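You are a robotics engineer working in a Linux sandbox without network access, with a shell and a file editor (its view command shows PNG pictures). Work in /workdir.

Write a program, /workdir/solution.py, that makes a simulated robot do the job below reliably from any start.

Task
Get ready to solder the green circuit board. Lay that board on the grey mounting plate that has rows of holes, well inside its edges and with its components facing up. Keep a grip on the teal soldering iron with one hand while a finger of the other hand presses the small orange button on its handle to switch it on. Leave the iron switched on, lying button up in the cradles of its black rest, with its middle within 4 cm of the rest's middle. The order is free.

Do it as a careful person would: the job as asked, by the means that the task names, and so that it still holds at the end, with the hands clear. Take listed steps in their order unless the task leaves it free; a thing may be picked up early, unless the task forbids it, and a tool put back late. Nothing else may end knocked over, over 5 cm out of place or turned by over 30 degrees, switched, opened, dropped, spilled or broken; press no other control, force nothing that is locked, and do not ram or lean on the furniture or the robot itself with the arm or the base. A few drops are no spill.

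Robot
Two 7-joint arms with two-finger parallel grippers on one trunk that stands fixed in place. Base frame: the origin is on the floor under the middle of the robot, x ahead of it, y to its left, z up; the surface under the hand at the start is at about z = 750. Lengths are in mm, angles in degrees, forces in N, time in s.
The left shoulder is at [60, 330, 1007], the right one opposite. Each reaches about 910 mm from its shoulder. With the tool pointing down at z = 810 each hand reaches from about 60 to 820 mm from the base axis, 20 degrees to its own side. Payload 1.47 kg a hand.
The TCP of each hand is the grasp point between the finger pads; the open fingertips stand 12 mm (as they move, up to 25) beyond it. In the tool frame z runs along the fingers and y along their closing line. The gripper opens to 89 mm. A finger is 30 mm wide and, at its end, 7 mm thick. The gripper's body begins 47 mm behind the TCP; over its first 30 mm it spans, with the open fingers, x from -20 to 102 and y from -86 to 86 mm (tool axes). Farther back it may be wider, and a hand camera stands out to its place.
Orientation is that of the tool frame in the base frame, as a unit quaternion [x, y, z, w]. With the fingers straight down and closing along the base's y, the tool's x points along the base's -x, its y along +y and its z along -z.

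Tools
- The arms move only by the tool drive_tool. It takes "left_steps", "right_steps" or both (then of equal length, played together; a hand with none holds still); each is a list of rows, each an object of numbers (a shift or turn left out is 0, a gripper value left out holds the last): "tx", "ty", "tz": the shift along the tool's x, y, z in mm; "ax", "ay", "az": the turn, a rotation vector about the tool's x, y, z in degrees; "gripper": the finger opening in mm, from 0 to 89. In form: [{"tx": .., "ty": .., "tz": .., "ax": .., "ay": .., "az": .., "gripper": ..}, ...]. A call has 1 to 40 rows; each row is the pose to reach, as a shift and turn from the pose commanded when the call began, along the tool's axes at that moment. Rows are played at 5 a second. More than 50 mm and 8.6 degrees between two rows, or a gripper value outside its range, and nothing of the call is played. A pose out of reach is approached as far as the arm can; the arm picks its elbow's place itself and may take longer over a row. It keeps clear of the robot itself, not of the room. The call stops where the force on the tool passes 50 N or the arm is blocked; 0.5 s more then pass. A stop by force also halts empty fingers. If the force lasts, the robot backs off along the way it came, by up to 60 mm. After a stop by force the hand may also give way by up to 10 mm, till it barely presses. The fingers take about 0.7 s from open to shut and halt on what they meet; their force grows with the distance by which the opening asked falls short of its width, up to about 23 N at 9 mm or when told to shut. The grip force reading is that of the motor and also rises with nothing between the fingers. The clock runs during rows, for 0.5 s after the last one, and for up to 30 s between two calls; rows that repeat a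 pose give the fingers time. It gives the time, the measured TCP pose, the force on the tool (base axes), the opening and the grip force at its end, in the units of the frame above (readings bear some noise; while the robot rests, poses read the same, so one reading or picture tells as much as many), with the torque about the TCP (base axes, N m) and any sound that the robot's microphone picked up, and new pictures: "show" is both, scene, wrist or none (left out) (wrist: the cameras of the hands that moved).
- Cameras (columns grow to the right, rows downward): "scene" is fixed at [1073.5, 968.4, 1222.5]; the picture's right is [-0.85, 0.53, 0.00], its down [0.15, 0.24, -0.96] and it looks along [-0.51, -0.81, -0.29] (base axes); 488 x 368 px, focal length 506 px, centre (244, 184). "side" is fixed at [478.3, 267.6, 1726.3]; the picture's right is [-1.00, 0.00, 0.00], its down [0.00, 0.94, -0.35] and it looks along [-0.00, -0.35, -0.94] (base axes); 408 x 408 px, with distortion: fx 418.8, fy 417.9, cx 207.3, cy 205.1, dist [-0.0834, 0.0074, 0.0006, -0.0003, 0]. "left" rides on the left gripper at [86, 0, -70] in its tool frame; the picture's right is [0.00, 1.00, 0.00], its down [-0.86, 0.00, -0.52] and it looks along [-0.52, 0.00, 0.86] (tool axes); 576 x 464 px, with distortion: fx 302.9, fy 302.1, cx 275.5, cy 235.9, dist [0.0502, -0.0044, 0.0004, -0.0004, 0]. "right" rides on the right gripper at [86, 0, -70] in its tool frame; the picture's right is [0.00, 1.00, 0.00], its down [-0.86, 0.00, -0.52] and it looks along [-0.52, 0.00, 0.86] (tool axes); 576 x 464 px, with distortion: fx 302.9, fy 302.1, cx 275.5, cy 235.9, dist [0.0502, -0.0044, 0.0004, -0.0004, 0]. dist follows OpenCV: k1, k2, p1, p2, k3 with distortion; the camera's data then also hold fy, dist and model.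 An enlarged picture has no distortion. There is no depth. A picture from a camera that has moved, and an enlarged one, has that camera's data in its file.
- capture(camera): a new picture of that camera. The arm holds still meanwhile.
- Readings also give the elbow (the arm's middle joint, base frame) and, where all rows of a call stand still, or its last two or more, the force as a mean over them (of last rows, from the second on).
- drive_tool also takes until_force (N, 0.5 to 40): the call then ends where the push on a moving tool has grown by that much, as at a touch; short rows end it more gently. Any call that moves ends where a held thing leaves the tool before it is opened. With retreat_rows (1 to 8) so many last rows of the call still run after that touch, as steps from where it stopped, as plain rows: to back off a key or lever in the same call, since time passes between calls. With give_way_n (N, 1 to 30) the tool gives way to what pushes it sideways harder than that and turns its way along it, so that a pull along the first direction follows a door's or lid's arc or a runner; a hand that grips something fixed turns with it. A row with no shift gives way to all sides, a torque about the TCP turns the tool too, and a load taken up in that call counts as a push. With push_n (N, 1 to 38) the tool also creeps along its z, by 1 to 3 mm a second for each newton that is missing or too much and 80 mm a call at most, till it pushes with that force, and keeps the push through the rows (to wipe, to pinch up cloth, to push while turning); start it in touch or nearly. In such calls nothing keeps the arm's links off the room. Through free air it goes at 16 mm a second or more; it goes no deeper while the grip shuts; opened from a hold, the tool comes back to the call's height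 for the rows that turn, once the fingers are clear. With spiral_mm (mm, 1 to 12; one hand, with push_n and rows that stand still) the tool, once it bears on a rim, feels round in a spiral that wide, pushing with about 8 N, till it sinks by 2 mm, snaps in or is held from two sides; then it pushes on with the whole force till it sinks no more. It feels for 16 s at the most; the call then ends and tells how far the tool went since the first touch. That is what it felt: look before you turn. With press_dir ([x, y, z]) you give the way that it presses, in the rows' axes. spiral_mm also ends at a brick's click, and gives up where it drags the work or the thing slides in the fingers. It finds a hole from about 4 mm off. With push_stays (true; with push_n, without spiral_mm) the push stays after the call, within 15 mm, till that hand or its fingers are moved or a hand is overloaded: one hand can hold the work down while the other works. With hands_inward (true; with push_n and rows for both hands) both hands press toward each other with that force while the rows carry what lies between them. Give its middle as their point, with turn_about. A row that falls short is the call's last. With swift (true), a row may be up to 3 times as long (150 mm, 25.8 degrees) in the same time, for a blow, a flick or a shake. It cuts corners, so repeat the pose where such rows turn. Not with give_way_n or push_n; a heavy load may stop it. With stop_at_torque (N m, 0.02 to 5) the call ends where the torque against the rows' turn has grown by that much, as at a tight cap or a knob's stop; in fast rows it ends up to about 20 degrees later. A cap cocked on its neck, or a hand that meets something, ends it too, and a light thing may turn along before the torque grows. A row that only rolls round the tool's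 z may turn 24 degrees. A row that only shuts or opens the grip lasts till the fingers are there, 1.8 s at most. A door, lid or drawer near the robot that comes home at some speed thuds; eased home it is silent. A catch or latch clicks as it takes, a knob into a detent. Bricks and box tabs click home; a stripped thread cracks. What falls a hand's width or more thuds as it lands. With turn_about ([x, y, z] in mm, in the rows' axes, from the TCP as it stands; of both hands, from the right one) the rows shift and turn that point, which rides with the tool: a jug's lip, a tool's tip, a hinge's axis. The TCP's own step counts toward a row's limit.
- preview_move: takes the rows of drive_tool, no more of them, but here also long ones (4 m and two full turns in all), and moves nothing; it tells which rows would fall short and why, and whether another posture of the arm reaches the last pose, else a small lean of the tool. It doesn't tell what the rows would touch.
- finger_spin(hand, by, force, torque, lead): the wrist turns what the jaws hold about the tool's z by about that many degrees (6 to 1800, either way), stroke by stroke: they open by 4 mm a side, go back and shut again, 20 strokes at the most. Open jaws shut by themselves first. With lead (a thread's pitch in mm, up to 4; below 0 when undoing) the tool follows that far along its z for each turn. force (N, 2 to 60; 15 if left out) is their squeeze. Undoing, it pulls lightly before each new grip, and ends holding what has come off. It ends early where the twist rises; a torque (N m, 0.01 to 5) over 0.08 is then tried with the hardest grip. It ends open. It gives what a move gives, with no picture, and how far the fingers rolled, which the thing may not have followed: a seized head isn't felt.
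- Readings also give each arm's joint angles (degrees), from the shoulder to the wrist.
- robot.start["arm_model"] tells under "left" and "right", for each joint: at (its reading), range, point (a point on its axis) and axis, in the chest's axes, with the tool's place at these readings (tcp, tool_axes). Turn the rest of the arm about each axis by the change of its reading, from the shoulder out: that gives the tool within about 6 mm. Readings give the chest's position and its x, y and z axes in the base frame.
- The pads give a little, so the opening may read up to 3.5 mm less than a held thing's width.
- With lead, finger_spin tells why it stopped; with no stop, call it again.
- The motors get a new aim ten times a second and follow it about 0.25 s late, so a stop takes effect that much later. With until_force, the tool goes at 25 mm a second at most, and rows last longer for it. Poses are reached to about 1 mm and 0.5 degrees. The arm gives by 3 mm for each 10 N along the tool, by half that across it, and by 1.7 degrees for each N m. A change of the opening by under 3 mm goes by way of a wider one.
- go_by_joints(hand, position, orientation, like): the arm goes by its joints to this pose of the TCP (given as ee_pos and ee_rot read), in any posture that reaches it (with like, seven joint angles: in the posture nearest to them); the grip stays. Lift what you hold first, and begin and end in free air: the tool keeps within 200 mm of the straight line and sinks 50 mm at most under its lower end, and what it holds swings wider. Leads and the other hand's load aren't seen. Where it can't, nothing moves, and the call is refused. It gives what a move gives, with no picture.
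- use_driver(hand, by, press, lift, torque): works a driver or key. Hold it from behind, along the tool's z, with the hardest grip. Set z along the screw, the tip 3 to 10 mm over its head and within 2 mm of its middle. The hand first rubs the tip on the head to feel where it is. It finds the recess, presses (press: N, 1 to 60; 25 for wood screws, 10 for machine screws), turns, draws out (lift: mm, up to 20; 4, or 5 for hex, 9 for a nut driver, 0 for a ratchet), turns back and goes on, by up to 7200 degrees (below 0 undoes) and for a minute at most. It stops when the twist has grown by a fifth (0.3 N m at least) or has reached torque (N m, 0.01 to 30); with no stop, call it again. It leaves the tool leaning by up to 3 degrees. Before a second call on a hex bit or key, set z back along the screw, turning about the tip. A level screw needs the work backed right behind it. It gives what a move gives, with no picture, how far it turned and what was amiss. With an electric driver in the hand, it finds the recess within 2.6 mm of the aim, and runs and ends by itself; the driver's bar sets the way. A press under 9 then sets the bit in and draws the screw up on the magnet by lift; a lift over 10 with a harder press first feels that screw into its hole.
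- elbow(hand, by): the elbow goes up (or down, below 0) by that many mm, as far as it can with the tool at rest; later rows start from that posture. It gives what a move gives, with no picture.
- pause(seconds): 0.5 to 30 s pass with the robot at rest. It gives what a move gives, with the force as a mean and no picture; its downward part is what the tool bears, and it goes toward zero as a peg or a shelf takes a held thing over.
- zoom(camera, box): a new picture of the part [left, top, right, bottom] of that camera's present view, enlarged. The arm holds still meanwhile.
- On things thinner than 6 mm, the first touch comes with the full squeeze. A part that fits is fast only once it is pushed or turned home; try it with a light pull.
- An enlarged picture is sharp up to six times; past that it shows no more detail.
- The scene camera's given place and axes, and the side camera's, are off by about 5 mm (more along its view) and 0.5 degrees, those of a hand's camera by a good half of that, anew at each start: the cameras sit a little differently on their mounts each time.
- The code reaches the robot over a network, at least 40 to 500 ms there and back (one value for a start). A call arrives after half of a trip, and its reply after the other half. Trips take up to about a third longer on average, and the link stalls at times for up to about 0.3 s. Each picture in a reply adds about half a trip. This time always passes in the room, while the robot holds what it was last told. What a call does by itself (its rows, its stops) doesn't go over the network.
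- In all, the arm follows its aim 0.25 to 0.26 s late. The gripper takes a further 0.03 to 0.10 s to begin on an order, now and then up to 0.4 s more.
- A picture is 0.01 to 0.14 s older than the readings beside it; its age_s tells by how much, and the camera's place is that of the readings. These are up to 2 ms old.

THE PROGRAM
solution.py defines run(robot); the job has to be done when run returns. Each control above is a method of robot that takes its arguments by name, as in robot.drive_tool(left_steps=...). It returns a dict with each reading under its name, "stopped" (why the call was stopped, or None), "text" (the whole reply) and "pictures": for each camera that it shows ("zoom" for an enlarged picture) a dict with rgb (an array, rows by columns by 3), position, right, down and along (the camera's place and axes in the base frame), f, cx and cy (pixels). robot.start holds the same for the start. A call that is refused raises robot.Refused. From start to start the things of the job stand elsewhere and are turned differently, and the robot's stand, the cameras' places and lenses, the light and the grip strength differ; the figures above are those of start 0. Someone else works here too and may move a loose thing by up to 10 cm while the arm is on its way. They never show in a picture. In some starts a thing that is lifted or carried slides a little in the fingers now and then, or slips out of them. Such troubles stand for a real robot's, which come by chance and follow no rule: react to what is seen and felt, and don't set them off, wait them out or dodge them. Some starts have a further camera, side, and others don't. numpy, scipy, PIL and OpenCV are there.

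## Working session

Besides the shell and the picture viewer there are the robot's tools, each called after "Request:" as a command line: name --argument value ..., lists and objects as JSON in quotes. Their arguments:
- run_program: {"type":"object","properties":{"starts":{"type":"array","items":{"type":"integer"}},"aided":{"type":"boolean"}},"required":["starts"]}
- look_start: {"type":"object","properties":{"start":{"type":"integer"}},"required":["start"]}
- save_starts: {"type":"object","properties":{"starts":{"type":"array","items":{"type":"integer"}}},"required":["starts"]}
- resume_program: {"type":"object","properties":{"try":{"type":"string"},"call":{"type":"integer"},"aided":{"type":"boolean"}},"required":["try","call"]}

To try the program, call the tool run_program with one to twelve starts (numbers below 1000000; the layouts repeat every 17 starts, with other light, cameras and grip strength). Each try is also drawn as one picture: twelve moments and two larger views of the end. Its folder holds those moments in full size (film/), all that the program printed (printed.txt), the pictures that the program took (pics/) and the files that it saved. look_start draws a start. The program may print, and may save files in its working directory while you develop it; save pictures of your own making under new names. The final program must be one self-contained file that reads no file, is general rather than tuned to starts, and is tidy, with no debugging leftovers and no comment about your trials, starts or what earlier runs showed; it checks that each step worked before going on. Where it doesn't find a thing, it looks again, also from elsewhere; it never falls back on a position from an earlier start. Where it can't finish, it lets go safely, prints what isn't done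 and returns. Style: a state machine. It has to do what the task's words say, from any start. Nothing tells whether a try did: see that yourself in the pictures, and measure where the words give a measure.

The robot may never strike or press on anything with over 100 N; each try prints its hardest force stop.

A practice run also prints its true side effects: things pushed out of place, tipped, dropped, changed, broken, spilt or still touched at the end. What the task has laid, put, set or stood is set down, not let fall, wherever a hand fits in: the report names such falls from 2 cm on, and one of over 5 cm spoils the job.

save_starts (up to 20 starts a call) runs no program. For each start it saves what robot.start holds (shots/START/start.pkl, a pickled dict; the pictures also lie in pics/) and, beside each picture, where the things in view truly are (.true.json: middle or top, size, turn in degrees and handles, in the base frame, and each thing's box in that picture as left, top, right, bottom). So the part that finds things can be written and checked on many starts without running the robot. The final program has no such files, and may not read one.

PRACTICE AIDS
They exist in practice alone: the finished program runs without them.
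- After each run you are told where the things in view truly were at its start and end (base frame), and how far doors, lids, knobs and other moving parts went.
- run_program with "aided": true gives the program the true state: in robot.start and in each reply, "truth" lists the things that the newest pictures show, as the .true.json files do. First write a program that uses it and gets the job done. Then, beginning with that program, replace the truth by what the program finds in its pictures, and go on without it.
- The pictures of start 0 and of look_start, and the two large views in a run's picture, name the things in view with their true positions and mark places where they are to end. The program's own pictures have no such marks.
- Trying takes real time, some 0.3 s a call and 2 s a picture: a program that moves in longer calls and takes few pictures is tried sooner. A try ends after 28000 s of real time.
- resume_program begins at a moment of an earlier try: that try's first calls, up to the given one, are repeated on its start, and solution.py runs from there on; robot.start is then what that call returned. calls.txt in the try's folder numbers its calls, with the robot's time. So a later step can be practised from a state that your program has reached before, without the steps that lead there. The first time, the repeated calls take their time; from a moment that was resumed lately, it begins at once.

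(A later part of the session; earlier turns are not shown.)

View /workdir/dev/v.png

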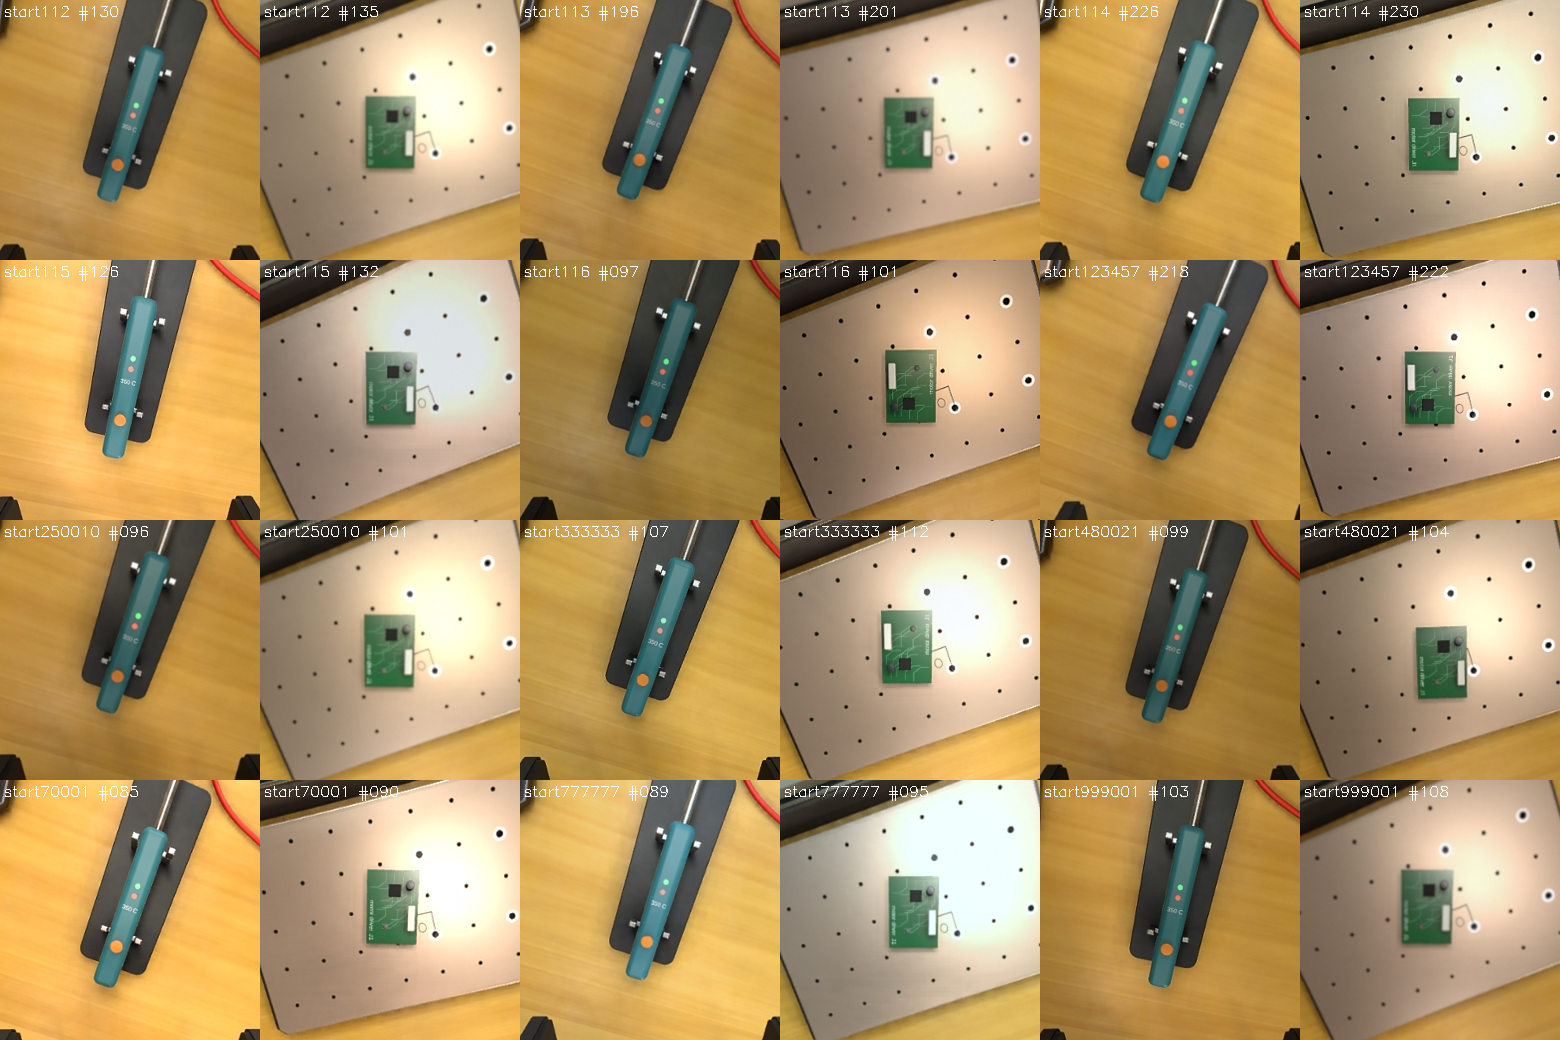

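View /workdir/runs/023_start123457/film.png

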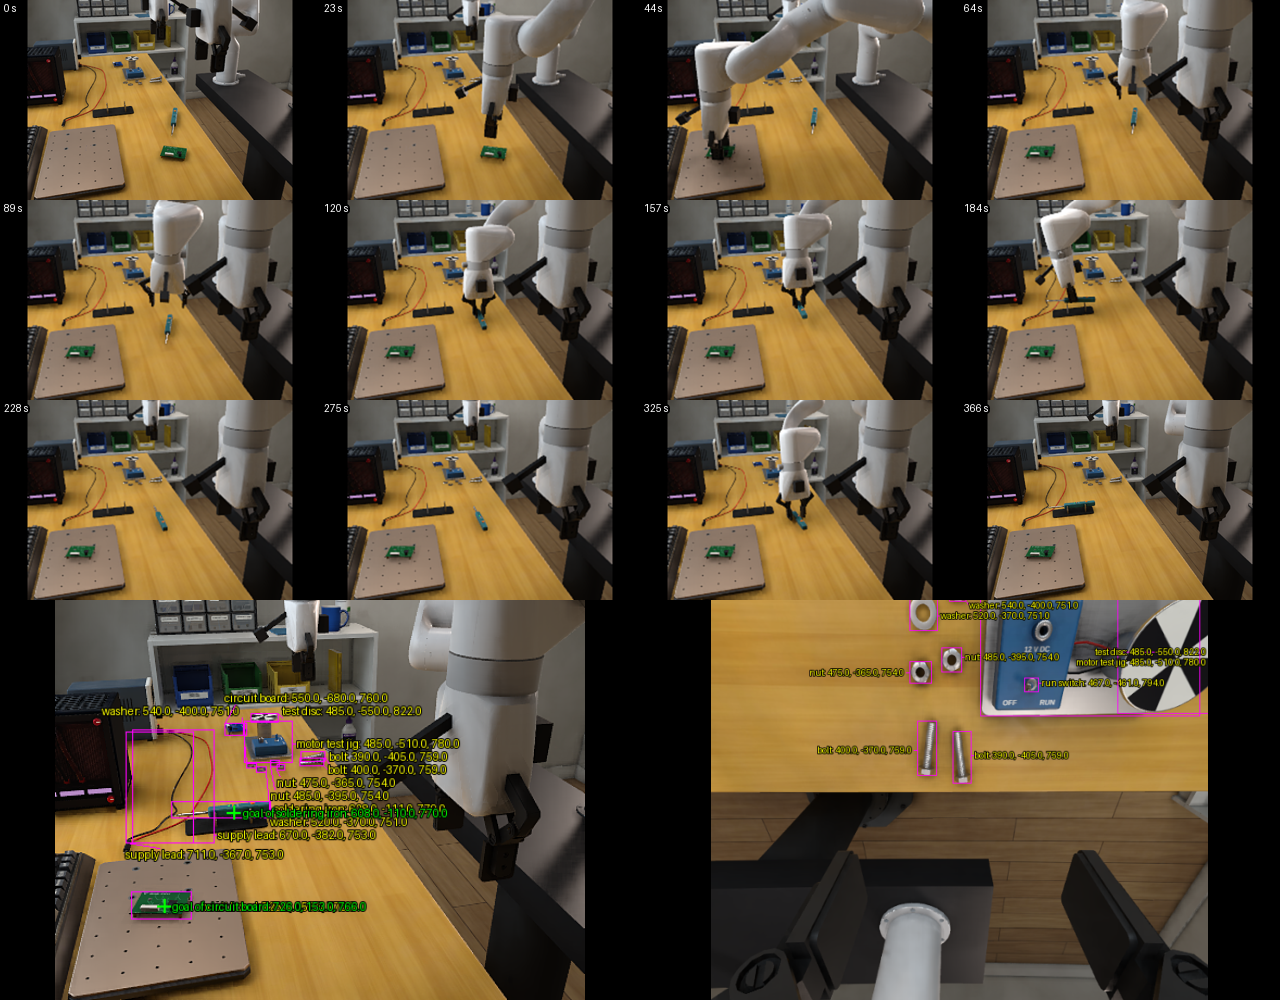

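Request:
run_program --starts '[6001,6002,6003,6004,6005,6006,6007,6008,6009,6010,6011,6012]'

```text
start 6001: the program ran to its end; ended at 223 s after 130 calls; force stops 0; side effects: none; picture: runs/024_start6001/film.png
truly, at the start (base frame, mm): circuit board middle [438.0, 175.0, 760.0], turned -90.0 degrees; mounting plate top [726.0, 53.0, 766.0], turned -90.0 degrees; soldering iron middle [418.0, -267.0, 759.0], turned 158.0 degrees; soldering iron button middle [440.0, -212.0, 769.0], slid to -0.0 (shut 0.0, open 2.0); iron rest top [608.0, -210.0, 770.0], turned -90.0 degrees; iron rest middle [620.0, -210.0, 767.0], turned -90.0 degrees; washer middle [520.0, -470.0, 751.0], turned -90.0 degrees; nut middle [475.0, -465.0, 754.0], turned -90.0 degrees; washer middle [540.0, -500.0, 751.0], turned -90.0 degrees; nut middle [485.0, -495.0, 754.0], turned -70.0 degrees; supply lead middle [670.0, -481.0, 753.0]; bolt middle [400.0, -470.0, 759.0], turned -10.0 degrees; supply lead middle [712.0, -466.0, 753.0]; computer power button middle [806.0, -351.0, 772.0], slid to -0.0 (shut 0.0, open 2.0); bolt middle [390.0, -505.0, 759.0], turned 7.0 degrees; lower door latch middle [829.0, -315.0, 781.0], turned to -0.0 degrees (shut 0.0, open 90.0)
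truly, at the end (base frame, mm): circuit board middle [726.0, 56.0, 776.0], turned -22.0 degrees; mounting plate top [726.0, 53.0, 766.0], turned -90.0 degrees; soldering iron middle [626.0, -210.0, 779.0], turned -90.0 degrees; iron rest top [608.0, -210.0, 770.0], turned -90.0 degrees; bolt middle [400.0, -470.0, 759.0], turned -10.0 degrees; nut middle [475.0, -465.0, 754.0], turned -90.0 degrees; bolt middle [390.0, -505.0, 759.0], turned 7.0 degrees; run switch middle [467.0, -561.0, 794.0], turned to -22.0 degrees (shut -22.0, open 22.0); nut middle [485.0, -495.0, 754.0], turned -70.0 degrees; washer middle [520.0, -470.0, 751.0], turned -90.0 degrees; washer middle [540.0, -500.0, 751.0], turned -90.0 degrees; motor test jig middle [485.0, -610.0, 780.0], turned -90.0 degrees; test disc middle [485.0, -650.0, 822.0], turned to -0.0 degrees (shut 0.0, open 360.0); supply lead middle [670.0, -481.0, 753.0]; iron rest middle [620.0, -210.0, 767.0], turned -90.0 degrees; supply lead middle [712.0, -466.0, 753.0]
truly, parts that move: soldering iron button slides from 0 (shut) to 2 (open) mm: -0 at the start, -0 to -0 on the way, -0 at the end; computer power button slides from 0 (shut) to 2 (open) mm: -0 at the start, -0 to -0 on the way, -0 at the end; lower door latch turns from 0 (shut) to 90 (open) degrees: -0 at the start, -0 to -0 on the way, -0 at the end; test disc turns from 0 (shut) to 360 (open) degrees: -0 at the start, -0 to -0 on the way, -0 at the end; space key slides from 0 (shut) to 4 (open) mm: -0 at the start, -0 to -0 on the way, -0 at the end; right alt key slides from 0 (shut) to 4 (open) mm: -0 at the start, -0 to -0 on the way, -0 at the end; alt key slides from 0 (shut) to 4 (open) mm: -0 at the start, -0 to -0 on the way, -0 at the end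; system key slides from 0 (shut) to 4 (open) mm: -0 at the start, -0 to -0 on the way, -0 at the end
LAY_BOARD: the circuit board is no longer in the left hand
PICK_IRON: the soldering iron is no longer in the right hand
SWITCH_ON: the soldering iron is no longer in the right hand
Done: lay the circuit board on the mounting plate with its components up
Done: switch the soldering iron on and leave it in its rest

start 6002: the program ran to its end; ended at 175 s after 103 calls; force stops 0; side effects: none; picture: runs/024_start6002/film.png
truly, at the start (base frame, mm): circuit board middle [509.0, 345.0, 760.0], turned -120.0 degrees; mounting plate top [676.0, 153.0, 766.0], turned -90.0 degrees; soldering iron middle [428.0, 107.0, 759.0], turned 153.0 degrees; soldering iron button middle [454.0, 160.0, 769.0], slid to -0.0 (shut 0.0, open 2.0); iron rest top [558.0, -110.0, 770.0], turned -90.0 degrees; iron rest middle [570.0, -110.0, 767.0], turned -90.0 degrees; barrel plug middle [743.0, -53.0, 755.0], turned -100.0 degrees; lower door latch middle [779.0, -215.0, 781.0], turned to -0.0 degrees (shut 0.0, open 90.0); computer power button middle [756.0, -251.0, 772.0], slid to -0.0 (shut 0.0, open 2.0); washer middle [470.0, -370.0, 751.0], turned -90.0 degrees; supply lead middle [620.0, -382.0, 753.0]; supply lead middle [661.0, -367.0, 753.0]; nut middle [425.0, -365.0, 754.0], turned -90.0 degrees; washer middle [490.0, -400.0, 751.0], turned -90.0 degrees; right arrow key middle [822.0, -6.0, 780.0], slid to -0.0 (shut 0.0, open 4.0); nut middle [435.0, -395.0, 754.0], turned -70.0 degrees
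truly, at the end (base frame, mm): circuit board middle [676.0, 155.0, 776.0], turned 164.0 degrees; mounting plate top [676.0, 153.0, 766.0], turned -90.0 degrees; soldering iron middle [577.0, -109.0, 779.0], turned -90.0 degrees; soldering iron button middle [518.0, -109.0, 789.0], slid to -0.0 (shut 0.0, open 2.0); iron rest top [558.0, -110.0, 770.0], turned -90.0 degrees; run switch middle [417.0, -461.0, 794.0], turned to -22.0 degrees (shut -22.0, open 22.0); test disc middle [435.0, -550.0, 822.0], turned to -0.0 degrees (shut 0.0, open 360.0); nut middle [435.0, -395.0, 754.0], turned -70.0 degrees; nut middle [425.0, -365.0, 754.0], turned -90.0 degrees; bolt middle [350.0, -370.0, 759.0], turned -10.0 degrees; bolt middle [340.0, -405.0, 759.0], turned 7.0 degrees; motor test jig middle [435.0, -510.0, 780.0], turned -90.0 degrees; washer middle [470.0, -370.0, 751.0], turned -90.0 degrees; washer middle [490.0, -400.0, 751.0], turned -90.0 degrees; supply lead middle [620.0, -382.0, 753.0]; supply lead middle [661.0, -367.0, 753.0]
truly, parts that move: soldering iron button slides from 0 (shut) to 2 (open) mm: -0 at the start, -0 to -0 on the way, -0 at the end; lower door latch turns from 0 (shut) to 90 (open) degrees: -0 at the start, -0 to -0 on the way, -0 at the end; computer power button slides from 0 (shut) to 2 (open) mm: -0 at the start, -0 to -0 on the way, -0 at the end; right arrow key slides from 0 (shut) to 4 (open) mm: -0 at the start, -0 to -0 on the way, -0 at the end; test disc turns from 0 (shut) to 360 (open) degrees: -0 at the start, -0 to -0 on the way, -0 at the end; space key slides from 0 (shut) to 4 (open) mm: -0 at the start, -0 to -0 on the way, -0 at the end; right alt key slides from 0 (shut) to 4 (open) mm: -0 at the start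, -0 to -0 on the way, -0 at the end; system key slides from 0 (shut) to 4 (open) mm: -0 at the start, -0 to -0 on the way, -0 at the end
PICK_BOARD: the circuit board isn't to be seen under the hand
Done: lay the circuit board on the mounting plate with its components up
Done: switch the soldering iron on and leave it in its rest

start 6003: the program ran to its end; ended at 139 s after 78 calls; force stops 0; side effects: none; picture: runs/024_start6003/film.png
truly, at the start (base frame, mm): circuit board middle [381.0, 352.0, 760.0], turned -52.0 degrees; mounting plate top [726.0, 103.0, 766.0], turned -90.0 degrees; soldering iron middle [396.0, 7.0, 759.0], turned -165.0 degrees; soldering iron button middle [381.0, 64.0, 769.0], slid to -0.0 (shut 0.0, open 2.0); iron rest top [608.0, -160.0, 770.0], turned -90.0 degrees; iron rest middle [620.0, -160.0, 767.0], turned -90.0 degrees; nut middle [475.0, -415.0, 754.0], turned -90.0 degrees; bolt middle [400.0, -420.0, 759.0], turned -10.0 degrees; washer middle [520.0, -420.0, 751.0], turned -90.0 degrees; upper door latch middle [829.0, -265.0, 934.0], turned to 0.0 degrees (shut 0.0, open 90.0); nut middle [485.0, -445.0, 754.0], turned -70.0 degrees; bolt middle [390.0, -455.0, 759.0], turned 7.0 degrees; washer middle [540.0, -450.0, 751.0], turned -90.0 degrees
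truly, at the end (base frame, mm): circuit board middle [728.0, 103.0, 776.0], turned -19.0 degrees; mounting plate top [726.0, 103.0, 766.0], turned -90.0 degrees; soldering iron middle [628.0, -161.0, 779.0], turned -90.0 degrees; iron rest top [608.0, -160.0, 770.0], turned -90.0 degrees; bolt middle [400.0, -420.0, 759.0], turned -10.0 degrees; run switch middle [467.0, -511.0, 794.0], turned to -22.0 degrees (shut -22.0, open 22.0); bolt middle [390.0, -455.0, 759.0], turned 7.0 degrees; nut middle [475.0, -415.0, 754.0], turned -90.0 degrees; nut middle [485.0, -445.0, 754.0], turned -70.0 degrees; washer middle [520.0, -420.0, 751.0], turned -90.0 degrees; washer middle [540.0, -450.0, 751.0], turned -90.0 degrees; test disc middle [485.0, -600.0, 822.0], turned to -0.0 degrees (shut 0.0, open 360.0); motor test jig middle [485.0, -560.0, 780.0], turned -90.0 degrees; supply lead middle [670.0, -432.0, 753.0]; supply lead middle [711.0, -417.0, 753.0]; iron rest middle [620.0, -160.0, 767.0], turned -90.0 degrees
truly, parts that move: soldering iron button slides from 0 (shut) to 2 (open) mm: -0 at the start, -0 to -0 on the way, -0 at the end; upper door latch turns from 0 (shut) to 90 (open) degrees: 0 at the start, 0 to 0 on the way, 0 at the end; test disc turns from 0 (shut) to 360 (open) degrees: -0 at the start, -0 to -0 on the way, -0 at the end; space key slides from 0 (shut) to 4 (open) mm: -0 at the start, -0 to -0 on the way, -0 at the end; right alt key slides from 0 (shut) to 4 (open) mm: -0 at the start, -0 to -0 on the way, -0 at the end; system key slides from 0 (shut) to 4 (open) mm: -0 at the start, -0 to -0 on the way, -0 at the end; menu key slides from 0 (shut) to 4 (open) mm: -0 at the start, -0 to -0 on the way, -0 at the end; comma key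 slides from 0 (shut) to 4 (open) mm: -0 at the start, -0 to -0 on the way, -0 at the end
Done: lay the circuit board on the mounting plate with its components up
Done: switch the soldering iron on and leave it in its rest

start 6004: the program ran to its end; ended at 144 s after 77 calls; force stops 0; side effects: none; picture: runs/024_start6004/film.png
truly, at the start (base frame, mm): circuit board middle [472.0, 195.0, 760.0], turned -26.0 degrees; mounting plate top [726.0, 153.0, 766.0], turned -90.0 degrees; soldering iron middle [424.0, 24.0, 759.0], turned -20.0 degrees; soldering iron button middle [403.0, -32.0, 769.0], slid to -0.0 (shut 0.0, open 2.0); iron rest top [608.0, -110.0, 770.0], turned -90.0 degrees; iron rest middle [620.0, -110.0, 767.0], turned -90.0 degrees; nut middle [475.0, -365.0, 754.0], turned -90.0 degrees; bolt middle [400.0, -370.0, 759.0], turned -10.0 degrees; washer middle [520.0, -370.0, 751.0], turned -90.0 degrees; nut middle [485.0, -395.0, 754.0], turned -70.0 degrees; bolt middle [390.0, -405.0, 759.0], turned 7.0 degrees; washer middle [540.0, -400.0, 751.0], turned -90.0 degrees; upper door latch middle [829.0, -215.0, 934.0], turned to 0.0 degrees (shut 0.0, open 90.0); supply lead middle [670.0, -382.0, 753.0]; mounting plate middle [726.0, 153.0, 758.0], turned -90.0 degrees; barrel plug middle [793.0, -53.0, 755.0], turned -100.0 degrees
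truly, at the end (base frame, mm): circuit board middle [726.0, 152.0, 776.0], turned -15.0 degrees; mounting plate top [726.0, 153.0, 766.0], turned -90.0 degrees; soldering iron middle [626.0, -111.0, 779.0], turned -90.0 degrees; iron rest top [608.0, -110.0, 770.0], turned -90.0 degrees; run switch middle [467.0, -461.0, 794.0], turned to -22.0 degrees (shut -22.0, open 22.0); bolt middle [390.0, -405.0, 759.0], turned 7.0 degrees; bolt middle [400.0, -370.0, 759.0], turned -10.0 degrees; test disc middle [485.0, -550.0, 822.0], turned to -0.0 degrees (shut 0.0, open 360.0); nut middle [475.0, -365.0, 754.0], turned -90.0 degrees; nut middle [485.0, -395.0, 754.0], turned -70.0 degrees; motor test jig middle [485.0, -510.0, 780.0], turned -90.0 degrees; washer middle [520.0, -370.0, 751.0], turned -90.0 degrees; washer middle [540.0, -400.0, 751.0], turned -90.0 degrees; supply lead middle [670.0, -382.0, 753.0]; supply lead middle [711.0, -367.0, 753.0]; circuit board middle [550.0, -680.0, 760.0], turned -86.0 degrees
truly, parts that move: soldering iron button slides from 0 (shut) to 2 (open) mm: -0 at the start, -0 to -0 on the way, -0 at the end; upper door latch turns from 0 (shut) to 90 (open) degrees: 0 at the start, 0 to 0 on the way, 0 at the end; test disc turns from 0 (shut) to 360 (open) degrees: -0 at the start, -0 to -0 on the way, -0 at the end; space key slides from 0 (shut) to 4 (open) mm: -0 at the start, -0 to -0 on the way, -0 at the end; right alt key slides from 0 (shut) to 4 (open) mm: -0 at the start, -0 to -0 on the way, -0 at the end; system key slides from 0 (shut) to 4 (open) mm: -0 at the start, -0 to -0 on the way, -0 at the end; menu key slides from 0 (shut) to 4 (open) mm: -0 at the start, -0 to -0 on the way, -0 at the end; comma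 key slides from 0 (shut) to 4 (open) mm: -0 at the start, -0 to -0 on the way, -0 at the end
Done: lay the circuit board on the mounting plate with its components up
Done: switch the soldering iron on and leave it in its rest

start 6005: the program ran to its end; ended at 128 s after 73 calls; force stops 0; side effects: none; picture: runs/024_start6005/film.png
truly, at the start (base frame, mm): circuit board middle [423.0, 299.0, 760.0], turned 108.0 degrees; mounting plate top [776.0, 103.0, 766.0], turned -90.0 degrees; soldering iron middle [553.0, 7.0, 759.0], turned -61.0 degrees; soldering iron button middle [501.0, -21.0, 769.0], slid to -0.0 (shut 0.0, open 2.0); iron rest top [658.0, -160.0, 770.0], turned -90.0 degrees; iron rest middle [670.0, -160.0, 767.0], turned -90.0 degrees; nut middle [525.0, -415.0, 754.0], turned -90.0 degrees; bolt middle [450.0, -420.0, 759.0], turned -10.0 degrees; washer middle [570.0, -420.0, 751.0], turned -90.0 degrees; nut middle [535.0, -445.0, 754.0], turned -70.0 degrees; bolt middle [440.0, -455.0, 759.0], turned 7.0 degrees; washer middle [590.0, -450.0, 751.0], turned -90.0 degrees; upper door latch middle [879.0, -265.0, 934.0], turned to 0.0 degrees (shut 0.0, open 90.0); supply lead middle [720.0, -432.0, 753.0]; motor test jig middle [535.0, -560.0, 780.0], turned -90.0 degrees; supply lead middle [761.0, -417.0, 753.0]
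truly, at the end (base frame, mm): circuit board middle [776.0, 101.0, 776.0], turned 163.0 degrees; mounting plate top [776.0, 103.0, 766.0], turned -90.0 degrees; soldering iron middle [676.0, -159.0, 779.0], turned -90.0 degrees; iron rest top [658.0, -160.0, 770.0], turned -90.0 degrees; bolt middle [450.0, -420.0, 759.0], turned -10.0 degrees; bolt middle [440.0, -455.0, 759.0], turned 7.0 degrees; run switch middle [517.0, -511.0, 794.0], turned to -22.0 degrees (shut -22.0, open 22.0); nut middle [525.0, -415.0, 754.0], turned -90.0 degrees; nut middle [535.0, -445.0, 754.0], turned -70.0 degrees; washer middle [570.0, -420.0, 751.0], turned -90.0 degrees; test disc middle [535.0, -600.0, 822.0], turned to -0.0 degrees (shut 0.0, open 360.0); motor test jig middle [535.0, -560.0, 780.0], turned -90.0 degrees; washer middle [590.0, -450.0, 751.0], turned -90.0 degrees; supply lead middle [720.0, -432.0, 753.0]; supply lead middle [761.0, -417.0, 753.0]; iron rest middle [670.0, -160.0, 767.0], turned -90.0 degrees
truly, parts that move: soldering iron button slides from 0 (shut) to 2 (open) mm: -0 at the start, -0 to -0 on the way, -0 at the end; upper door latch turns from 0 (shut) to 90 (open) degrees: 0 at the start, 0 to 0 on the way, 0 at the end; test disc turns from 0 (shut) to 360 (open) degrees: -0 at the start, -0 to -0 on the way, -0 at the end; space key slides from 0 (shut) to 4 (open) mm: -0 at the start, -0 to -0 on the way, -0 at the end; right alt key slides from 0 (shut) to 4 (open) mm: -0 at the start, -0 to -0 on the way, -0 at the end; system key slides from 0 (shut) to 4 (open) mm: -0 at the start, -0 to -0 on the way, -0 at the end; menu key slides from 0 (shut) to 4 (open) mm: -0 at the start, -0 to -0 on the way, -0 at the end; comma key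 slides from 0 (shut) to 4 (open) mm: -0 at the start, -0 to -0 on the way, -0 at the end
Done: lay the circuit board on the mounting plate with its components up
Done: switch the soldering iron on and leave it in its rest

start 6006: the program ran to its end; ended at 271 s after 129 calls; force stops 0; side effects: none; picture: runs/024_start6006/film.png
truly, at the start (base frame, mm): circuit board middle [504.0, 350.0, 760.0], turned -173.0 degrees; mounting plate top [726.0, 153.0, 766.0], turned -90.0 degrees; soldering iron middle [534.0, 170.0, 759.0], turned 9.0 degrees; soldering iron button middle [543.0, 111.0, 769.0], slid to -0.0 (shut 0.0, open 2.0); iron rest top [608.0, -110.0, 770.0], turned -90.0 degrees; iron rest middle [620.0, -110.0, 767.0], turned -90.0 degrees; nut middle [475.0, -365.0, 754.0], turned -90.0 degrees; bolt middle [400.0, -370.0, 759.0], turned -10.0 degrees; washer middle [520.0, -370.0, 751.0], turned -90.0 degrees; nut middle [485.0, -395.0, 754.0], turned -70.0 degrees; bolt middle [390.0, -405.0, 759.0], turned 7.0 degrees; washer middle [540.0, -400.0, 751.0], turned -90.0 degrees; mounting plate middle [726.0, 153.0, 758.0], turned -90.0 degrees; tissue middle [739.0, 520.0, 750.0]; phone middle [759.0, 509.0, 754.0], turned -81.0 degrees; supply lead middle [670.0, -382.0, 753.0]
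truly, at the end (base frame, mm): circuit board middle [727.0, 155.0, 776.0], turned 166.0 degrees; mounting plate top [726.0, 153.0, 766.0], turned -90.0 degrees; soldering iron middle [626.0, -111.0, 779.0], turned -90.0 degrees; soldering iron button middle [567.0, -111.0, 789.0], slid to -0.0 (shut 0.0, open 2.0); iron rest top [608.0, -110.0, 770.0], turned -90.0 degrees; run switch middle [467.0, -461.0, 794.0], turned to -22.0 degrees (shut -22.0, open 22.0); bolt middle [390.0, -405.0, 759.0], turned 7.0 degrees; bolt middle [400.0, -370.0, 759.0], turned -10.0 degrees; test disc middle [485.0, -550.0, 822.0], turned to -0.0 degrees (shut 0.0, open 360.0); nut middle [475.0, -365.0, 754.0], turned -90.0 degrees; nut middle [485.0, -395.0, 754.0], turned -70.0 degrees; motor test jig middle [485.0, -510.0, 780.0], turned -90.0 degrees; washer middle [520.0, -370.0, 751.0], turned -90.0 degrees; washer middle [540.0, -400.0, 751.0], turned -90.0 degrees; supply lead middle [670.0, -382.0, 753.0]; supply lead middle [711.0, -367.0, 753.0]
truly, parts that move: soldering iron button slides from 0 (shut) to 2 (open) mm: -0 at the start, -0 to -0 on the way, -0 at the end; space key slides from 0 (shut) to 4 (open) mm: -0 at the start, -0 to -0 on the way, -0 at the end; alt key slides from 0 (shut) to 4 (open) mm: -0 at the start, -0 to -0 on the way, -0 at the end; right alt key slides from 0 (shut) to 4 (open) mm: -0 at the start, -0 to -0 on the way, -0 at the end; system key slides from 0 (shut) to 4 (open) mm: -0 at the start, -0 to -0 on the way, -0 at the end; menu key slides from 0 (shut) to 4 (open) mm: -0 at the start, -0 to -0 on the way, -0 at the end; comma key slides from 0 (shut) to 4 (open) mm: -0 at the start, -0 to -0 on the way, -0 at the end; letter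 m key slides from 0 (shut) to 4 (open) mm: -0 at the start, -0 to -0 on the way, -0 at the end
LAY_IRON: the soldering iron is no longer in the right hand
Done: lay the circuit board on the mounting plate with its components up
Done: switch the soldering iron on and leave it in its rest

start 6007: the program ran to its end; ended at 211 s after 108 calls; force stops 0; side effects: none; picture: runs/024_start6007/film.png
truly, at the start (base frame, mm): circuit board middle [495.0, 310.0, 760.0], turned -62.0 degrees; mounting plate top [726.0, 153.0, 766.0], turned -90.0 degrees; soldering iron middle [501.0, -14.0, 759.0], turned 116.0 degrees; soldering iron button middle [554.0, 12.0, 769.0], slid to -0.0 (shut 0.0, open 2.0); iron rest top [608.0, -110.0, 770.0], turned -90.0 degrees; mounting plate middle [726.0, 153.0, 758.0], turned -90.0 degrees; iron rest middle [620.0, -110.0, 767.0], turned -90.0 degrees; bolt middle [400.0, -370.0, 759.0], turned -10.0 degrees; nut middle [475.0, -365.0, 754.0], turned -90.0 degrees; bolt middle [390.0, -405.0, 759.0], turned 7.0 degrees; space key middle [871.0, 201.0, 781.0], slid to -0.0 (shut 0.0, open 4.0); alt key middle [871.0, 273.0, 780.0], slid to -0.0 (shut 0.0, open 4.0); washer middle [520.0, -370.0, 751.0], turned -90.0 degrees; function key middle [871.0, 297.0, 780.0], slid to -0.0 (shut 0.0, open 4.0); nut middle [485.0, -395.0, 754.0], turned -70.0 degrees; right alt key middle [872.0, 130.0, 780.0], slid to -0.0 (shut 0.0, open 4.0)
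truly, at the end (base frame, mm): circuit board middle [727.0, 153.0, 776.0], turned -15.0 degrees; mounting plate top [726.0, 153.0, 766.0], turned -90.0 degrees; soldering iron middle [626.0, -111.0, 779.0], turned -90.0 degrees; iron rest top [608.0, -110.0, 770.0], turned -90.0 degrees; run switch middle [467.0, -461.0, 794.0], turned to -22.0 degrees (shut -22.0, open 22.0); bolt middle [390.0, -405.0, 759.0], turned 7.0 degrees; bolt middle [400.0, -370.0, 759.0], turned -10.0 degrees; test disc middle [485.0, -550.0, 822.0], turned to -0.0 degrees (shut 0.0, open 360.0); nut middle [475.0, -365.0, 754.0], turned -90.0 degrees; nut middle [485.0, -395.0, 754.0], turned -70.0 degrees; motor test jig middle [485.0, -510.0, 780.0], turned -90.0 degrees; washer middle [520.0, -370.0, 751.0], turned -90.0 degrees; washer middle [540.0, -400.0, 751.0], turned -90.0 degrees; supply lead middle [670.0, -382.0, 753.0]; supply lead middle [711.0, -367.0, 753.0]; circuit board middle [550.0, -680.0, 760.0], turned -86.0 degrees
truly, parts that move: soldering iron button slides from 0 (shut) to 2 (open) mm: -0 at the start, -0 to -0 on the way, -0 at the end; space key slides from 0 (shut) to 4 (open) mm: -0 at the start, -0 to -0 on the way, -0 at the end; alt key slides from 0 (shut) to 4 (open) mm: -0 at the start, -0 to -0 on the way, -0 at the end; function key slides from 0 (shut) to 4 (open) mm: -0 at the start, -0 to -0 on the way, -0 at the end; right alt key slides from 0 (shut) to 4 (open) mm: -0 at the start, -0 to -0 on the way, -0 at the end; run switch turns from -22 (shut) to 22 (open) degrees: -22 at the start, -22 to -22 on the way, -22 at the end; test disc turns from 0 (shut) to 360 (open) degrees: -0 at the start, -0 to -0 on the way, -0 at the end; system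 key slides from 0 (shut) to 4 (open) mm: -0 at the start, -0 to -0 on the way, -0 at the end
SHIFT_IRON: the soldering iron isn't where it was
Done: lay the circuit board on the mounting plate with its components up
Done: switch the soldering iron on and leave it in its rest

start 6008: the program ran to its end; ended at 185 s after 94 calls; force stops 0; side effects: none; picture: runs/024_start6008/film.png
truly, at the start (base frame, mm): circuit board middle [429.0, 254.0, 760.0], turned -136.0 degrees; mounting plate top [776.0, 53.0, 766.0], turned -90.0 degrees; soldering iron middle [453.0, 24.0, 759.0], turned 10.0 degrees; soldering iron button middle [463.0, -35.0, 769.0], slid to -0.0 (shut 0.0, open 2.0); iron rest top [658.0, -210.0, 770.0], turned -90.0 degrees; iron rest middle [670.0, -210.0, 767.0], turned -90.0 degrees; bolt middle [450.0, -470.0, 759.0], turned -10.0 degrees; nut middle [525.0, -465.0, 754.0], turned -90.0 degrees; bolt middle [440.0, -505.0, 759.0], turned 7.0 degrees; mounting plate middle [776.0, 53.0, 758.0], turned -90.0 degrees; tissue middle [789.0, 420.0, 750.0]; washer middle [570.0, -470.0, 751.0], turned -90.0 degrees; nut middle [535.0, -495.0, 754.0], turned -70.0 degrees; phone middle [809.0, 409.0, 754.0], turned -81.0 degrees; crumpled tissue middle [778.0, 497.0, 764.0]; washer middle [590.0, -500.0, 751.0], turned -90.0 degrees
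truly, at the end (base frame, mm): circuit board middle [776.0, 55.0, 776.0], turned 159.0 degrees; mounting plate top [776.0, 53.0, 766.0], turned -90.0 degrees; soldering iron middle [677.0, -209.0, 779.0], turned -90.0 degrees; iron rest top [658.0, -210.0, 770.0], turned -90.0 degrees; bolt middle [450.0, -470.0, 759.0], turned -10.0 degrees; bolt middle [440.0, -505.0, 759.0], turned 7.0 degrees; nut middle [525.0, -465.0, 754.0], turned -90.0 degrees; run switch middle [517.0, -561.0, 794.0], turned to -22.0 degrees (shut -22.0, open 22.0); nut middle [535.0, -495.0, 754.0], turned -70.0 degrees; washer middle [570.0, -470.0, 751.0], turned -90.0 degrees; washer middle [590.0, -500.0, 751.0], turned -90.0 degrees; motor test jig middle [535.0, -610.0, 780.0], turned -90.0 degrees; test disc middle [535.0, -650.0, 822.0], turned to -0.0 degrees (shut 0.0, open 360.0); supply lead middle [720.0, -482.0, 753.0]; iron rest middle [670.0, -210.0, 767.0], turned -90.0 degrees; supply lead middle [761.0, -467.0, 753.0]
truly, parts that move: soldering iron button slides from 0 (shut) to 2 (open) mm: -0 at the start, -0 to -0 on the way, -0 at the end; test disc turns from 0 (shut) to 360 (open) degrees: -0 at the start, -0 to -0 on the way, -0 at the end; space key slides from 0 (shut) to 4 (open) mm: -0 at the start, -0 to -0 on the way, -0 at the end; right alt key slides from 0 (shut) to 4 (open) mm: -0 at the start, -0 to -0 on the way, -0 at the end; system key slides from 0 (shut) to 4 (open) mm: -0 at the start, -0 to -0 on the way, -0 at the end; menu key slides from 0 (shut) to 4 (open) mm: -0 at the start, -0 to -0 on the way, -0 at the end; letter m key slides from 0 (shut) to 4 (open) mm: -0 at the start, -0 to -0 on the way, -0 at the end; comma key slides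 from 0 (shut) to 4 (open) mm: -0 at the start, -0 to -0 on the way, -0 at the end
PICK_IRON: the soldering iron is no longer in the right hand
Done: lay the circuit board on the mounting plate with its components up
Done: switch the soldering iron on and leave it in its rest

start 6009: the program ran to its end; ended at 156 s after 71 calls; force stops 0; side effects: none; picture: runs/024_start6009/film.png
truly, at the start (base frame, mm): circuit board middle [469.0, 340.0, 760.0], turned 144.0 degrees; mounting plate top [676.0, 103.0, 766.0], turned -90.0 degrees; soldering iron middle [384.0, 101.0, 759.0], turned -77.0 degrees; iron rest top [558.0, -160.0, 770.0], turned -90.0 degrees; iron rest middle [570.0, -160.0, 767.0], turned -90.0 degrees; mounting plate middle [676.0, 103.0, 758.0], turned -90.0 degrees; barrel plug middle [743.0, -103.0, 755.0], turned -100.0 degrees; upper door latch middle [779.0, -265.0, 934.0], turned to 0.0 degrees (shut 0.0, open 90.0); tissue middle [689.0, 470.0, 750.0]; phone middle [709.0, 459.0, 754.0], turned -81.0 degrees; nut middle [425.0, -415.0, 754.0], turned -90.0 degrees; right arrow key middle [822.0, -56.0, 780.0], slid to -0.0 (shut 0.0, open 4.0); down arrow key middle [822.0, -37.0, 780.0], slid to -0.0 (shut 0.0, open 4.0); washer middle [470.0, -420.0, 751.0], turned -90.0 degrees; crumpled tissue middle [678.0, 547.0, 764.0]; left arrow key middle [822.0, -18.0, 780.0], slid to -0.0 (shut 0.0, open 4.0)
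truly, at the end (base frame, mm): circuit board middle [676.0, 103.0, 776.0], turned 160.0 degrees; mounting plate top [676.0, 103.0, 766.0], turned -90.0 degrees; soldering iron middle [575.0, -159.0, 779.0], turned -90.0 degrees; iron rest top [558.0, -160.0, 770.0], turned -90.0 degrees; run switch middle [417.0, -511.0, 794.0], turned to -22.0 degrees (shut -22.0, open 22.0); nut middle [425.0, -415.0, 754.0], turned -90.0 degrees; nut middle [435.0, -445.0, 754.0], turned -70.0 degrees; bolt middle [350.0, -420.0, 759.0], turned -10.0 degrees; washer middle [470.0, -420.0, 751.0], turned -90.0 degrees; bolt middle [340.0, -455.0, 759.0], turned 7.0 degrees; washer middle [490.0, -450.0, 751.0], turned -90.0 degrees; test disc middle [435.0, -600.0, 822.0], turned to -0.0 degrees (shut 0.0, open 360.0); motor test jig middle [435.0, -560.0, 780.0], turned -90.0 degrees; supply lead middle [620.0, -432.0, 753.0]; supply lead middle [661.0, -417.0, 753.0]; iron rest middle [570.0, -160.0, 767.0], turned -90.0 degrees
truly, parts that move: upper door latch turns from 0 (shut) to 90 (open) degrees: 0 at the start, 0 to 0 on the way, 0 at the end; right arrow key slides from 0 (shut) to 4 (open) mm: -0 at the start, -0 to -0 on the way, -0 at the end; down arrow key slides from 0 (shut) to 4 (open) mm: -0 at the start, -0 to -0 on the way, -0 at the end; left arrow key slides from 0 (shut) to 4 (open) mm: -0 at the start, -0 to -0 on the way, -0 at the end; space key slides from 0 (shut) to 4 (open) mm: -0 at the start, -0 to -0 on the way, -0 at the end; right alt key slides from 0 (shut) to 4 (open) mm: -0 at the start, -0 to -0 on the way, -0 at the end; alt key slides from 0 (shut) to 4 (open) mm: -0 at the start, -0 to -0 on the way, -0 at the end; system key slides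 from 0 (shut) to 4 (open) mm: -0 at the start, -0 to -0 on the way, -0 at the end
Done: lay the circuit board on the mounting plate with its components up
Done: switch the soldering iron on and leave it in its rest

start 6010: the program ran to its end; ended at 133 s after 72 calls; force stops 0; side effects: none; picture: runs/024_start6010/film.png
truly, at the start (base frame, mm): circuit board middle [487.0, -18.0, 760.0], turned 159.0 degrees; mounting plate top [726.0, 103.0, 766.0], turned -90.0 degrees; soldering iron middle [398.0, -180.0, 759.0], turned -146.0 degrees; soldering iron button middle [365.0, -130.0, 769.0], slid to -0.0 (shut 0.0, open 2.0); iron rest top [608.0, -160.0, 770.0], turned -90.0 degrees; nut middle [475.0, -415.0, 754.0], turned -90.0 degrees; bolt middle [400.0, -420.0, 759.0], turned -10.0 degrees; washer middle [520.0, -420.0, 751.0], turned -90.0 degrees; nut middle [485.0, -445.0, 754.0], turned -70.0 degrees; bolt middle [390.0, -455.0, 759.0], turned 7.0 degrees; run switch middle [467.0, -511.0, 794.0], turned to -22.0 degrees (shut -22.0, open 22.0); washer middle [540.0, -450.0, 751.0], turned -90.0 degrees; iron rest middle [620.0, -160.0, 767.0], turned -90.0 degrees; mounting plate middle [726.0, 103.0, 758.0], turned -90.0 degrees; motor test jig middle [485.0, -560.0, 780.0], turned -90.0 degrees; supply lead middle [670.0, -432.0, 753.0]
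truly, at the end (base frame, mm): circuit board middle [726.0, 104.0, 776.0], turned 162.0 degrees; mounting plate top [726.0, 103.0, 766.0], turned -90.0 degrees; soldering iron middle [624.0, -160.0, 779.0], turned -90.0 degrees; iron rest top [608.0, -160.0, 770.0], turned -90.0 degrees; bolt middle [400.0, -420.0, 759.0], turned -10.0 degrees; run switch middle [467.0, -511.0, 794.0], turned to -22.0 degrees (shut -22.0, open 22.0); bolt middle [390.0, -455.0, 759.0], turned 7.0 degrees; nut middle [475.0, -415.0, 754.0], turned -90.0 degrees; nut middle [485.0, -445.0, 754.0], turned -70.0 degrees; washer middle [520.0, -420.0, 751.0], turned -90.0 degrees; washer middle [540.0, -450.0, 751.0], turned -90.0 degrees; test disc middle [485.0, -600.0, 822.0], turned to -0.0 degrees (shut 0.0, open 360.0); motor test jig middle [485.0, -560.0, 780.0], turned -90.0 degrees; supply lead middle [670.0, -432.0, 753.0]; supply lead middle [711.0, -417.0, 753.0]; iron rest middle [620.0, -160.0, 767.0], turned -90.0 degrees
truly, parts that move: soldering iron button slides from 0 (shut) to 2 (open) mm: -0 at the start, -0 to -0 on the way, -0 at the end; run switch turns from -22 (shut) to 22 (open) degrees: -22 at the start, -22 to -22 on the way, -22 at the end; test disc turns from 0 (shut) to 360 (open) degrees: -0 at the start, -0 to -0 on the way, -0 at the end; space key slides from 0 (shut) to 4 (open) mm: -0 at the start, -0 to -0 on the way, -0 at the end; right alt key slides from 0 (shut) to 4 (open) mm: -0 at the start, -0 to -0 on the way, -0 at the end; system key slides from 0 (shut) to 4 (open) mm: -0 at the start, -0 to -0 on the way, -0 at the end; menu key slides from 0 (shut) to 4 (open) mm: -0 at the start, -0 to -0 on the way, -0 at the end; letter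 m key slides from 0 (shut) to 4 (open) mm: -0 at the start, -0 to -0 on the way, -0 at the end
Done: lay the circuit board on the mounting plate with its components up
Done: switch the soldering iron on and leave it in its rest

start 6011: the program ran to its end; ended at 172 s after 108 calls; force stops 0; side effects: none; picture: runs/024_start6011/film.png
truly, at the start (base frame, mm): circuit board middle [462.0, 331.0, 760.0], turned 172.0 degrees; mounting plate top [726.0, 103.0, 766.0], turned -90.0 degrees; soldering iron middle [406.0, 49.0, 759.0], turned -108.0 degrees; iron rest top [608.0, -160.0, 770.0], turned -90.0 degrees; iron rest middle [620.0, -160.0, 767.0], turned -90.0 degrees; nut middle [475.0, -415.0, 754.0], turned -90.0 degrees; washer middle [520.0, -420.0, 751.0], turned -90.0 degrees; bolt middle [400.0, -420.0, 759.0], turned -10.0 degrees; nut middle [485.0, -445.0, 754.0], turned -70.0 degrees; mounting plate middle [726.0, 103.0, 758.0], turned -90.0 degrees; washer middle [540.0, -450.0, 751.0], turned -90.0 degrees; bolt middle [390.0, -455.0, 759.0], turned 7.0 degrees; tissue middle [739.0, 470.0, 750.0]; phone middle [759.0, 459.0, 754.0], turned -81.0 degrees; barrel plug middle [793.0, -103.0, 755.0], turned -100.0 degrees; supply lead middle [670.0, -432.0, 753.0]
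truly, at the end (base frame, mm): circuit board middle [726.0, 106.0, 776.0], turned 162.0 degrees; mounting plate top [726.0, 103.0, 766.0], turned -90.0 degrees; soldering iron middle [625.0, -161.0, 779.0], turned -90.0 degrees; iron rest top [608.0, -160.0, 770.0], turned -90.0 degrees; bolt middle [400.0, -420.0, 759.0], turned -10.0 degrees; run switch middle [467.0, -511.0, 794.0], turned to -22.0 degrees (shut -22.0, open 22.0); bolt middle [390.0, -455.0, 759.0], turned 7.0 degrees; nut middle [475.0, -415.0, 754.0], turned -90.0 degrees; nut middle [485.0, -445.0, 754.0], turned -70.0 degrees; washer middle [520.0, -420.0, 751.0], turned -90.0 degrees; washer middle [540.0, -450.0, 751.0], turned -90.0 degrees; test disc middle [485.0, -600.0, 822.0], turned to -0.0 degrees (shut 0.0, open 360.0); motor test jig middle [485.0, -560.0, 780.0], turned -90.0 degrees; supply lead middle [670.0, -432.0, 753.0]; supply lead middle [711.0, -417.0, 753.0]; iron rest middle [620.0, -160.0, 767.0], turned -90.0 degrees
truly, parts that move: test disc turns from 0 (shut) to 360 (open) degrees: -0 at the start, -0 to -0 on the way, -0 at the end; space key slides from 0 (shut) to 4 (open) mm: -0 at the start, -0 to -0 on the way, -0 at the end; right alt key slides from 0 (shut) to 4 (open) mm: -0 at the start, -0 to -0 on the way, -0 at the end; alt key slides from 0 (shut) to 4 (open) mm: -0 at the start, -0 to -0 on the way, -0 at the end; system key slides from 0 (shut) to 4 (open) mm: -0 at the start, -0 to -0 on the way, -0 at the end; soldering iron button slides from 0 (shut) to 2 (open) mm: -0 at the start, -0 to -0 on the way, -0 at the end; menu key slides from 0 (shut) to 4 (open) mm: -0 at the start, -0 to -0 on the way, -0 at the end; letter m key slides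 from 0 (shut) to 4 (open) mm: -0 at the start, -0 to -0 on the way, -0 at the end
PICK_BOARD: the circuit board isn't where it was
SWITCH_ON: the soldering iron is no longer in the right hand
Done: lay the circuit board on the mounting plate with its components up
Done: switch the soldering iron on and leave it in its rest

start 6012: the program ran to its end; ended at 187 s after 102 calls; force stops 0; side effects: none; picture: runs/024_start6012/film.png
truly, at the start (base frame, mm): circuit board middle [601.0, 76.0, 760.0], turned -132.0 degrees; mounting plate top [776.0, 153.0, 766.0], turned -90.0 degrees; soldering iron middle [491.0, 213.0, 759.0], turned 17.0 degrees; soldering iron button middle [508.0, 156.0, 769.0], slid to -0.0 (shut 0.0, open 2.0); iron rest top [658.0, -110.0, 770.0], turned -90.0 degrees; iron rest middle [670.0, -110.0, 767.0], turned -90.0 degrees; bolt middle [450.0, -370.0, 759.0], turned -10.0 degrees; nut middle [525.0, -365.0, 754.0], turned -90.0 degrees; mounting plate middle [776.0, 153.0, 758.0], turned -90.0 degrees; washer middle [570.0, -370.0, 751.0], turned -90.0 degrees; bolt middle [440.0, -405.0, 759.0], turned 7.0 degrees; nut middle [535.0, -395.0, 754.0], turned -70.0 degrees; washer middle [590.0, -400.0, 751.0], turned -90.0 degrees
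truly, at the end (base frame, mm): circuit board middle [776.0, 153.0, 776.0], turned 166.0 degrees; mounting plate top [776.0, 153.0, 766.0], turned -90.0 degrees; soldering iron middle [679.0, -109.0, 779.0], turned -90.0 degrees; soldering iron button middle [620.0, -109.0, 789.0], slid to -0.0 (shut 0.0, open 2.0); iron rest top [658.0, -110.0, 770.0], turned -90.0 degrees; bolt middle [440.0, -405.0, 759.0], turned 7.0 degrees; run switch middle [517.0, -461.0, 794.0], turned to -22.0 degrees (shut -22.0, open 22.0); bolt middle [450.0, -370.0, 759.0], turned -10.0 degrees; test disc middle [535.0, -550.0, 822.0], turned to -0.0 degrees (shut 0.0, open 360.0); nut middle [525.0, -365.0, 754.0], turned -90.0 degrees; nut middle [535.0, -395.0, 754.0], turned -70.0 degrees; motor test jig middle [535.0, -510.0, 780.0], turned -90.0 degrees; washer middle [570.0, -370.0, 751.0], turned -90.0 degrees; washer middle [590.0, -400.0, 751.0], turned -90.0 degrees; supply lead middle [720.0, -381.0, 753.0]; supply lead middle [762.0, -366.0, 753.0]
truly, parts that move: soldering iron button slides from 0 (shut) to 2 (open) mm: -0 at the start, -0 to -0 on the way, -0 at the end; test disc turns from 0 (shut) to 360 (open) degrees: -0 at the start, -0 to -0 on the way, -0 at the end; space key slides from 0 (shut) to 4 (open) mm: -0 at the start, -0 to -0 on the way, -0 at the end; right alt key slides from 0 (shut) to 4 (open) mm: -0 at the start, -0 to -0 on the way, -0 at the end; system key slides from 0 (shut) to 4 (open) mm: -0 at the start, -0 to -0 on the way, -0 at the end; menu key slides from 0 (shut) to 4 (open) mm: -0 at the start, -0 to -0 on the way, -0 at the end; comma key slides from 0 (shut) to 4 (open) mm: -0 at the start, -0 to -0 on the way, -0 at the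 end; letter m key slides from 0 (shut) to 4 (open) mm: -0 at the start, -0 to -0 on the way, -0 at the end
SHIFT_IRON: the soldering iron is no longer in the left hand
Done: lay the circuit board on the mounting plate with its components up
Done: switch the soldering iron on and leave it in its rest
```

```bash
cd /workdir && python3 dev/endsheet.py runs/024_*
R=$(ls -d runs/022_* runs/023_* runs/024_*); echo tries $(echo "$R" | wc -l)
f() { n=0; for r in $R; do grep -qE "$1" $r/printed.txt && n=$((n+1)); done; echo "$1: $n"; }
f "no longer in"; f "slid too far"; f "isn't where it was|under the hand"; f "Not done"
cat runs/02[234]_*/printed.txt | sort | uniq -c
grep -nE "open\(|pickle|truth|import os|#.*(start [0-9]|trial|run [0-9])" solution.py; awk 'length>120' solution.py; cat src/*.py | cmp - solution.py && echo same; wc -l solution.py
for s in 6001; do grep -n "left the tool" runs/024_start$s/calls.txt | head; done
```

```text
tries 36
no longer in: 16
slid too far: 1
isn't where it was|under the hand: 13
Not done: 0
     36 Done: lay the circuit board on the mounting plate with its components up
     36 Done: switch the soldering iron on and leave it in its rest
      5 LAY_BOARD: the circuit board is no longer in the left hand
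      4 LAY_IRON: the soldering iron is no longer in the right hand
      1 PICK_BOARD: the circuit board is no longer in the left hand
      1 PICK_BOARD: the circuit board isn't to be seen under the hand
      7 PICK_BOARD: the circuit board isn't where it was
      7 PICK_IRON: the soldering iron is no longer in the right hand
      4 PICK_IRON: the soldering iron isn't where it was
      2 SHIFT_IRON: the soldering iron is no longer in the left hand
      1 SHIFT_IRON: the soldering iron isn't where it was
      2 SWITCH_ON: the soldering iron has slid too far in the hand
      4 SWITCH_ON: the soldering iron is no longer in the right hand
same
1181 solution.py
```

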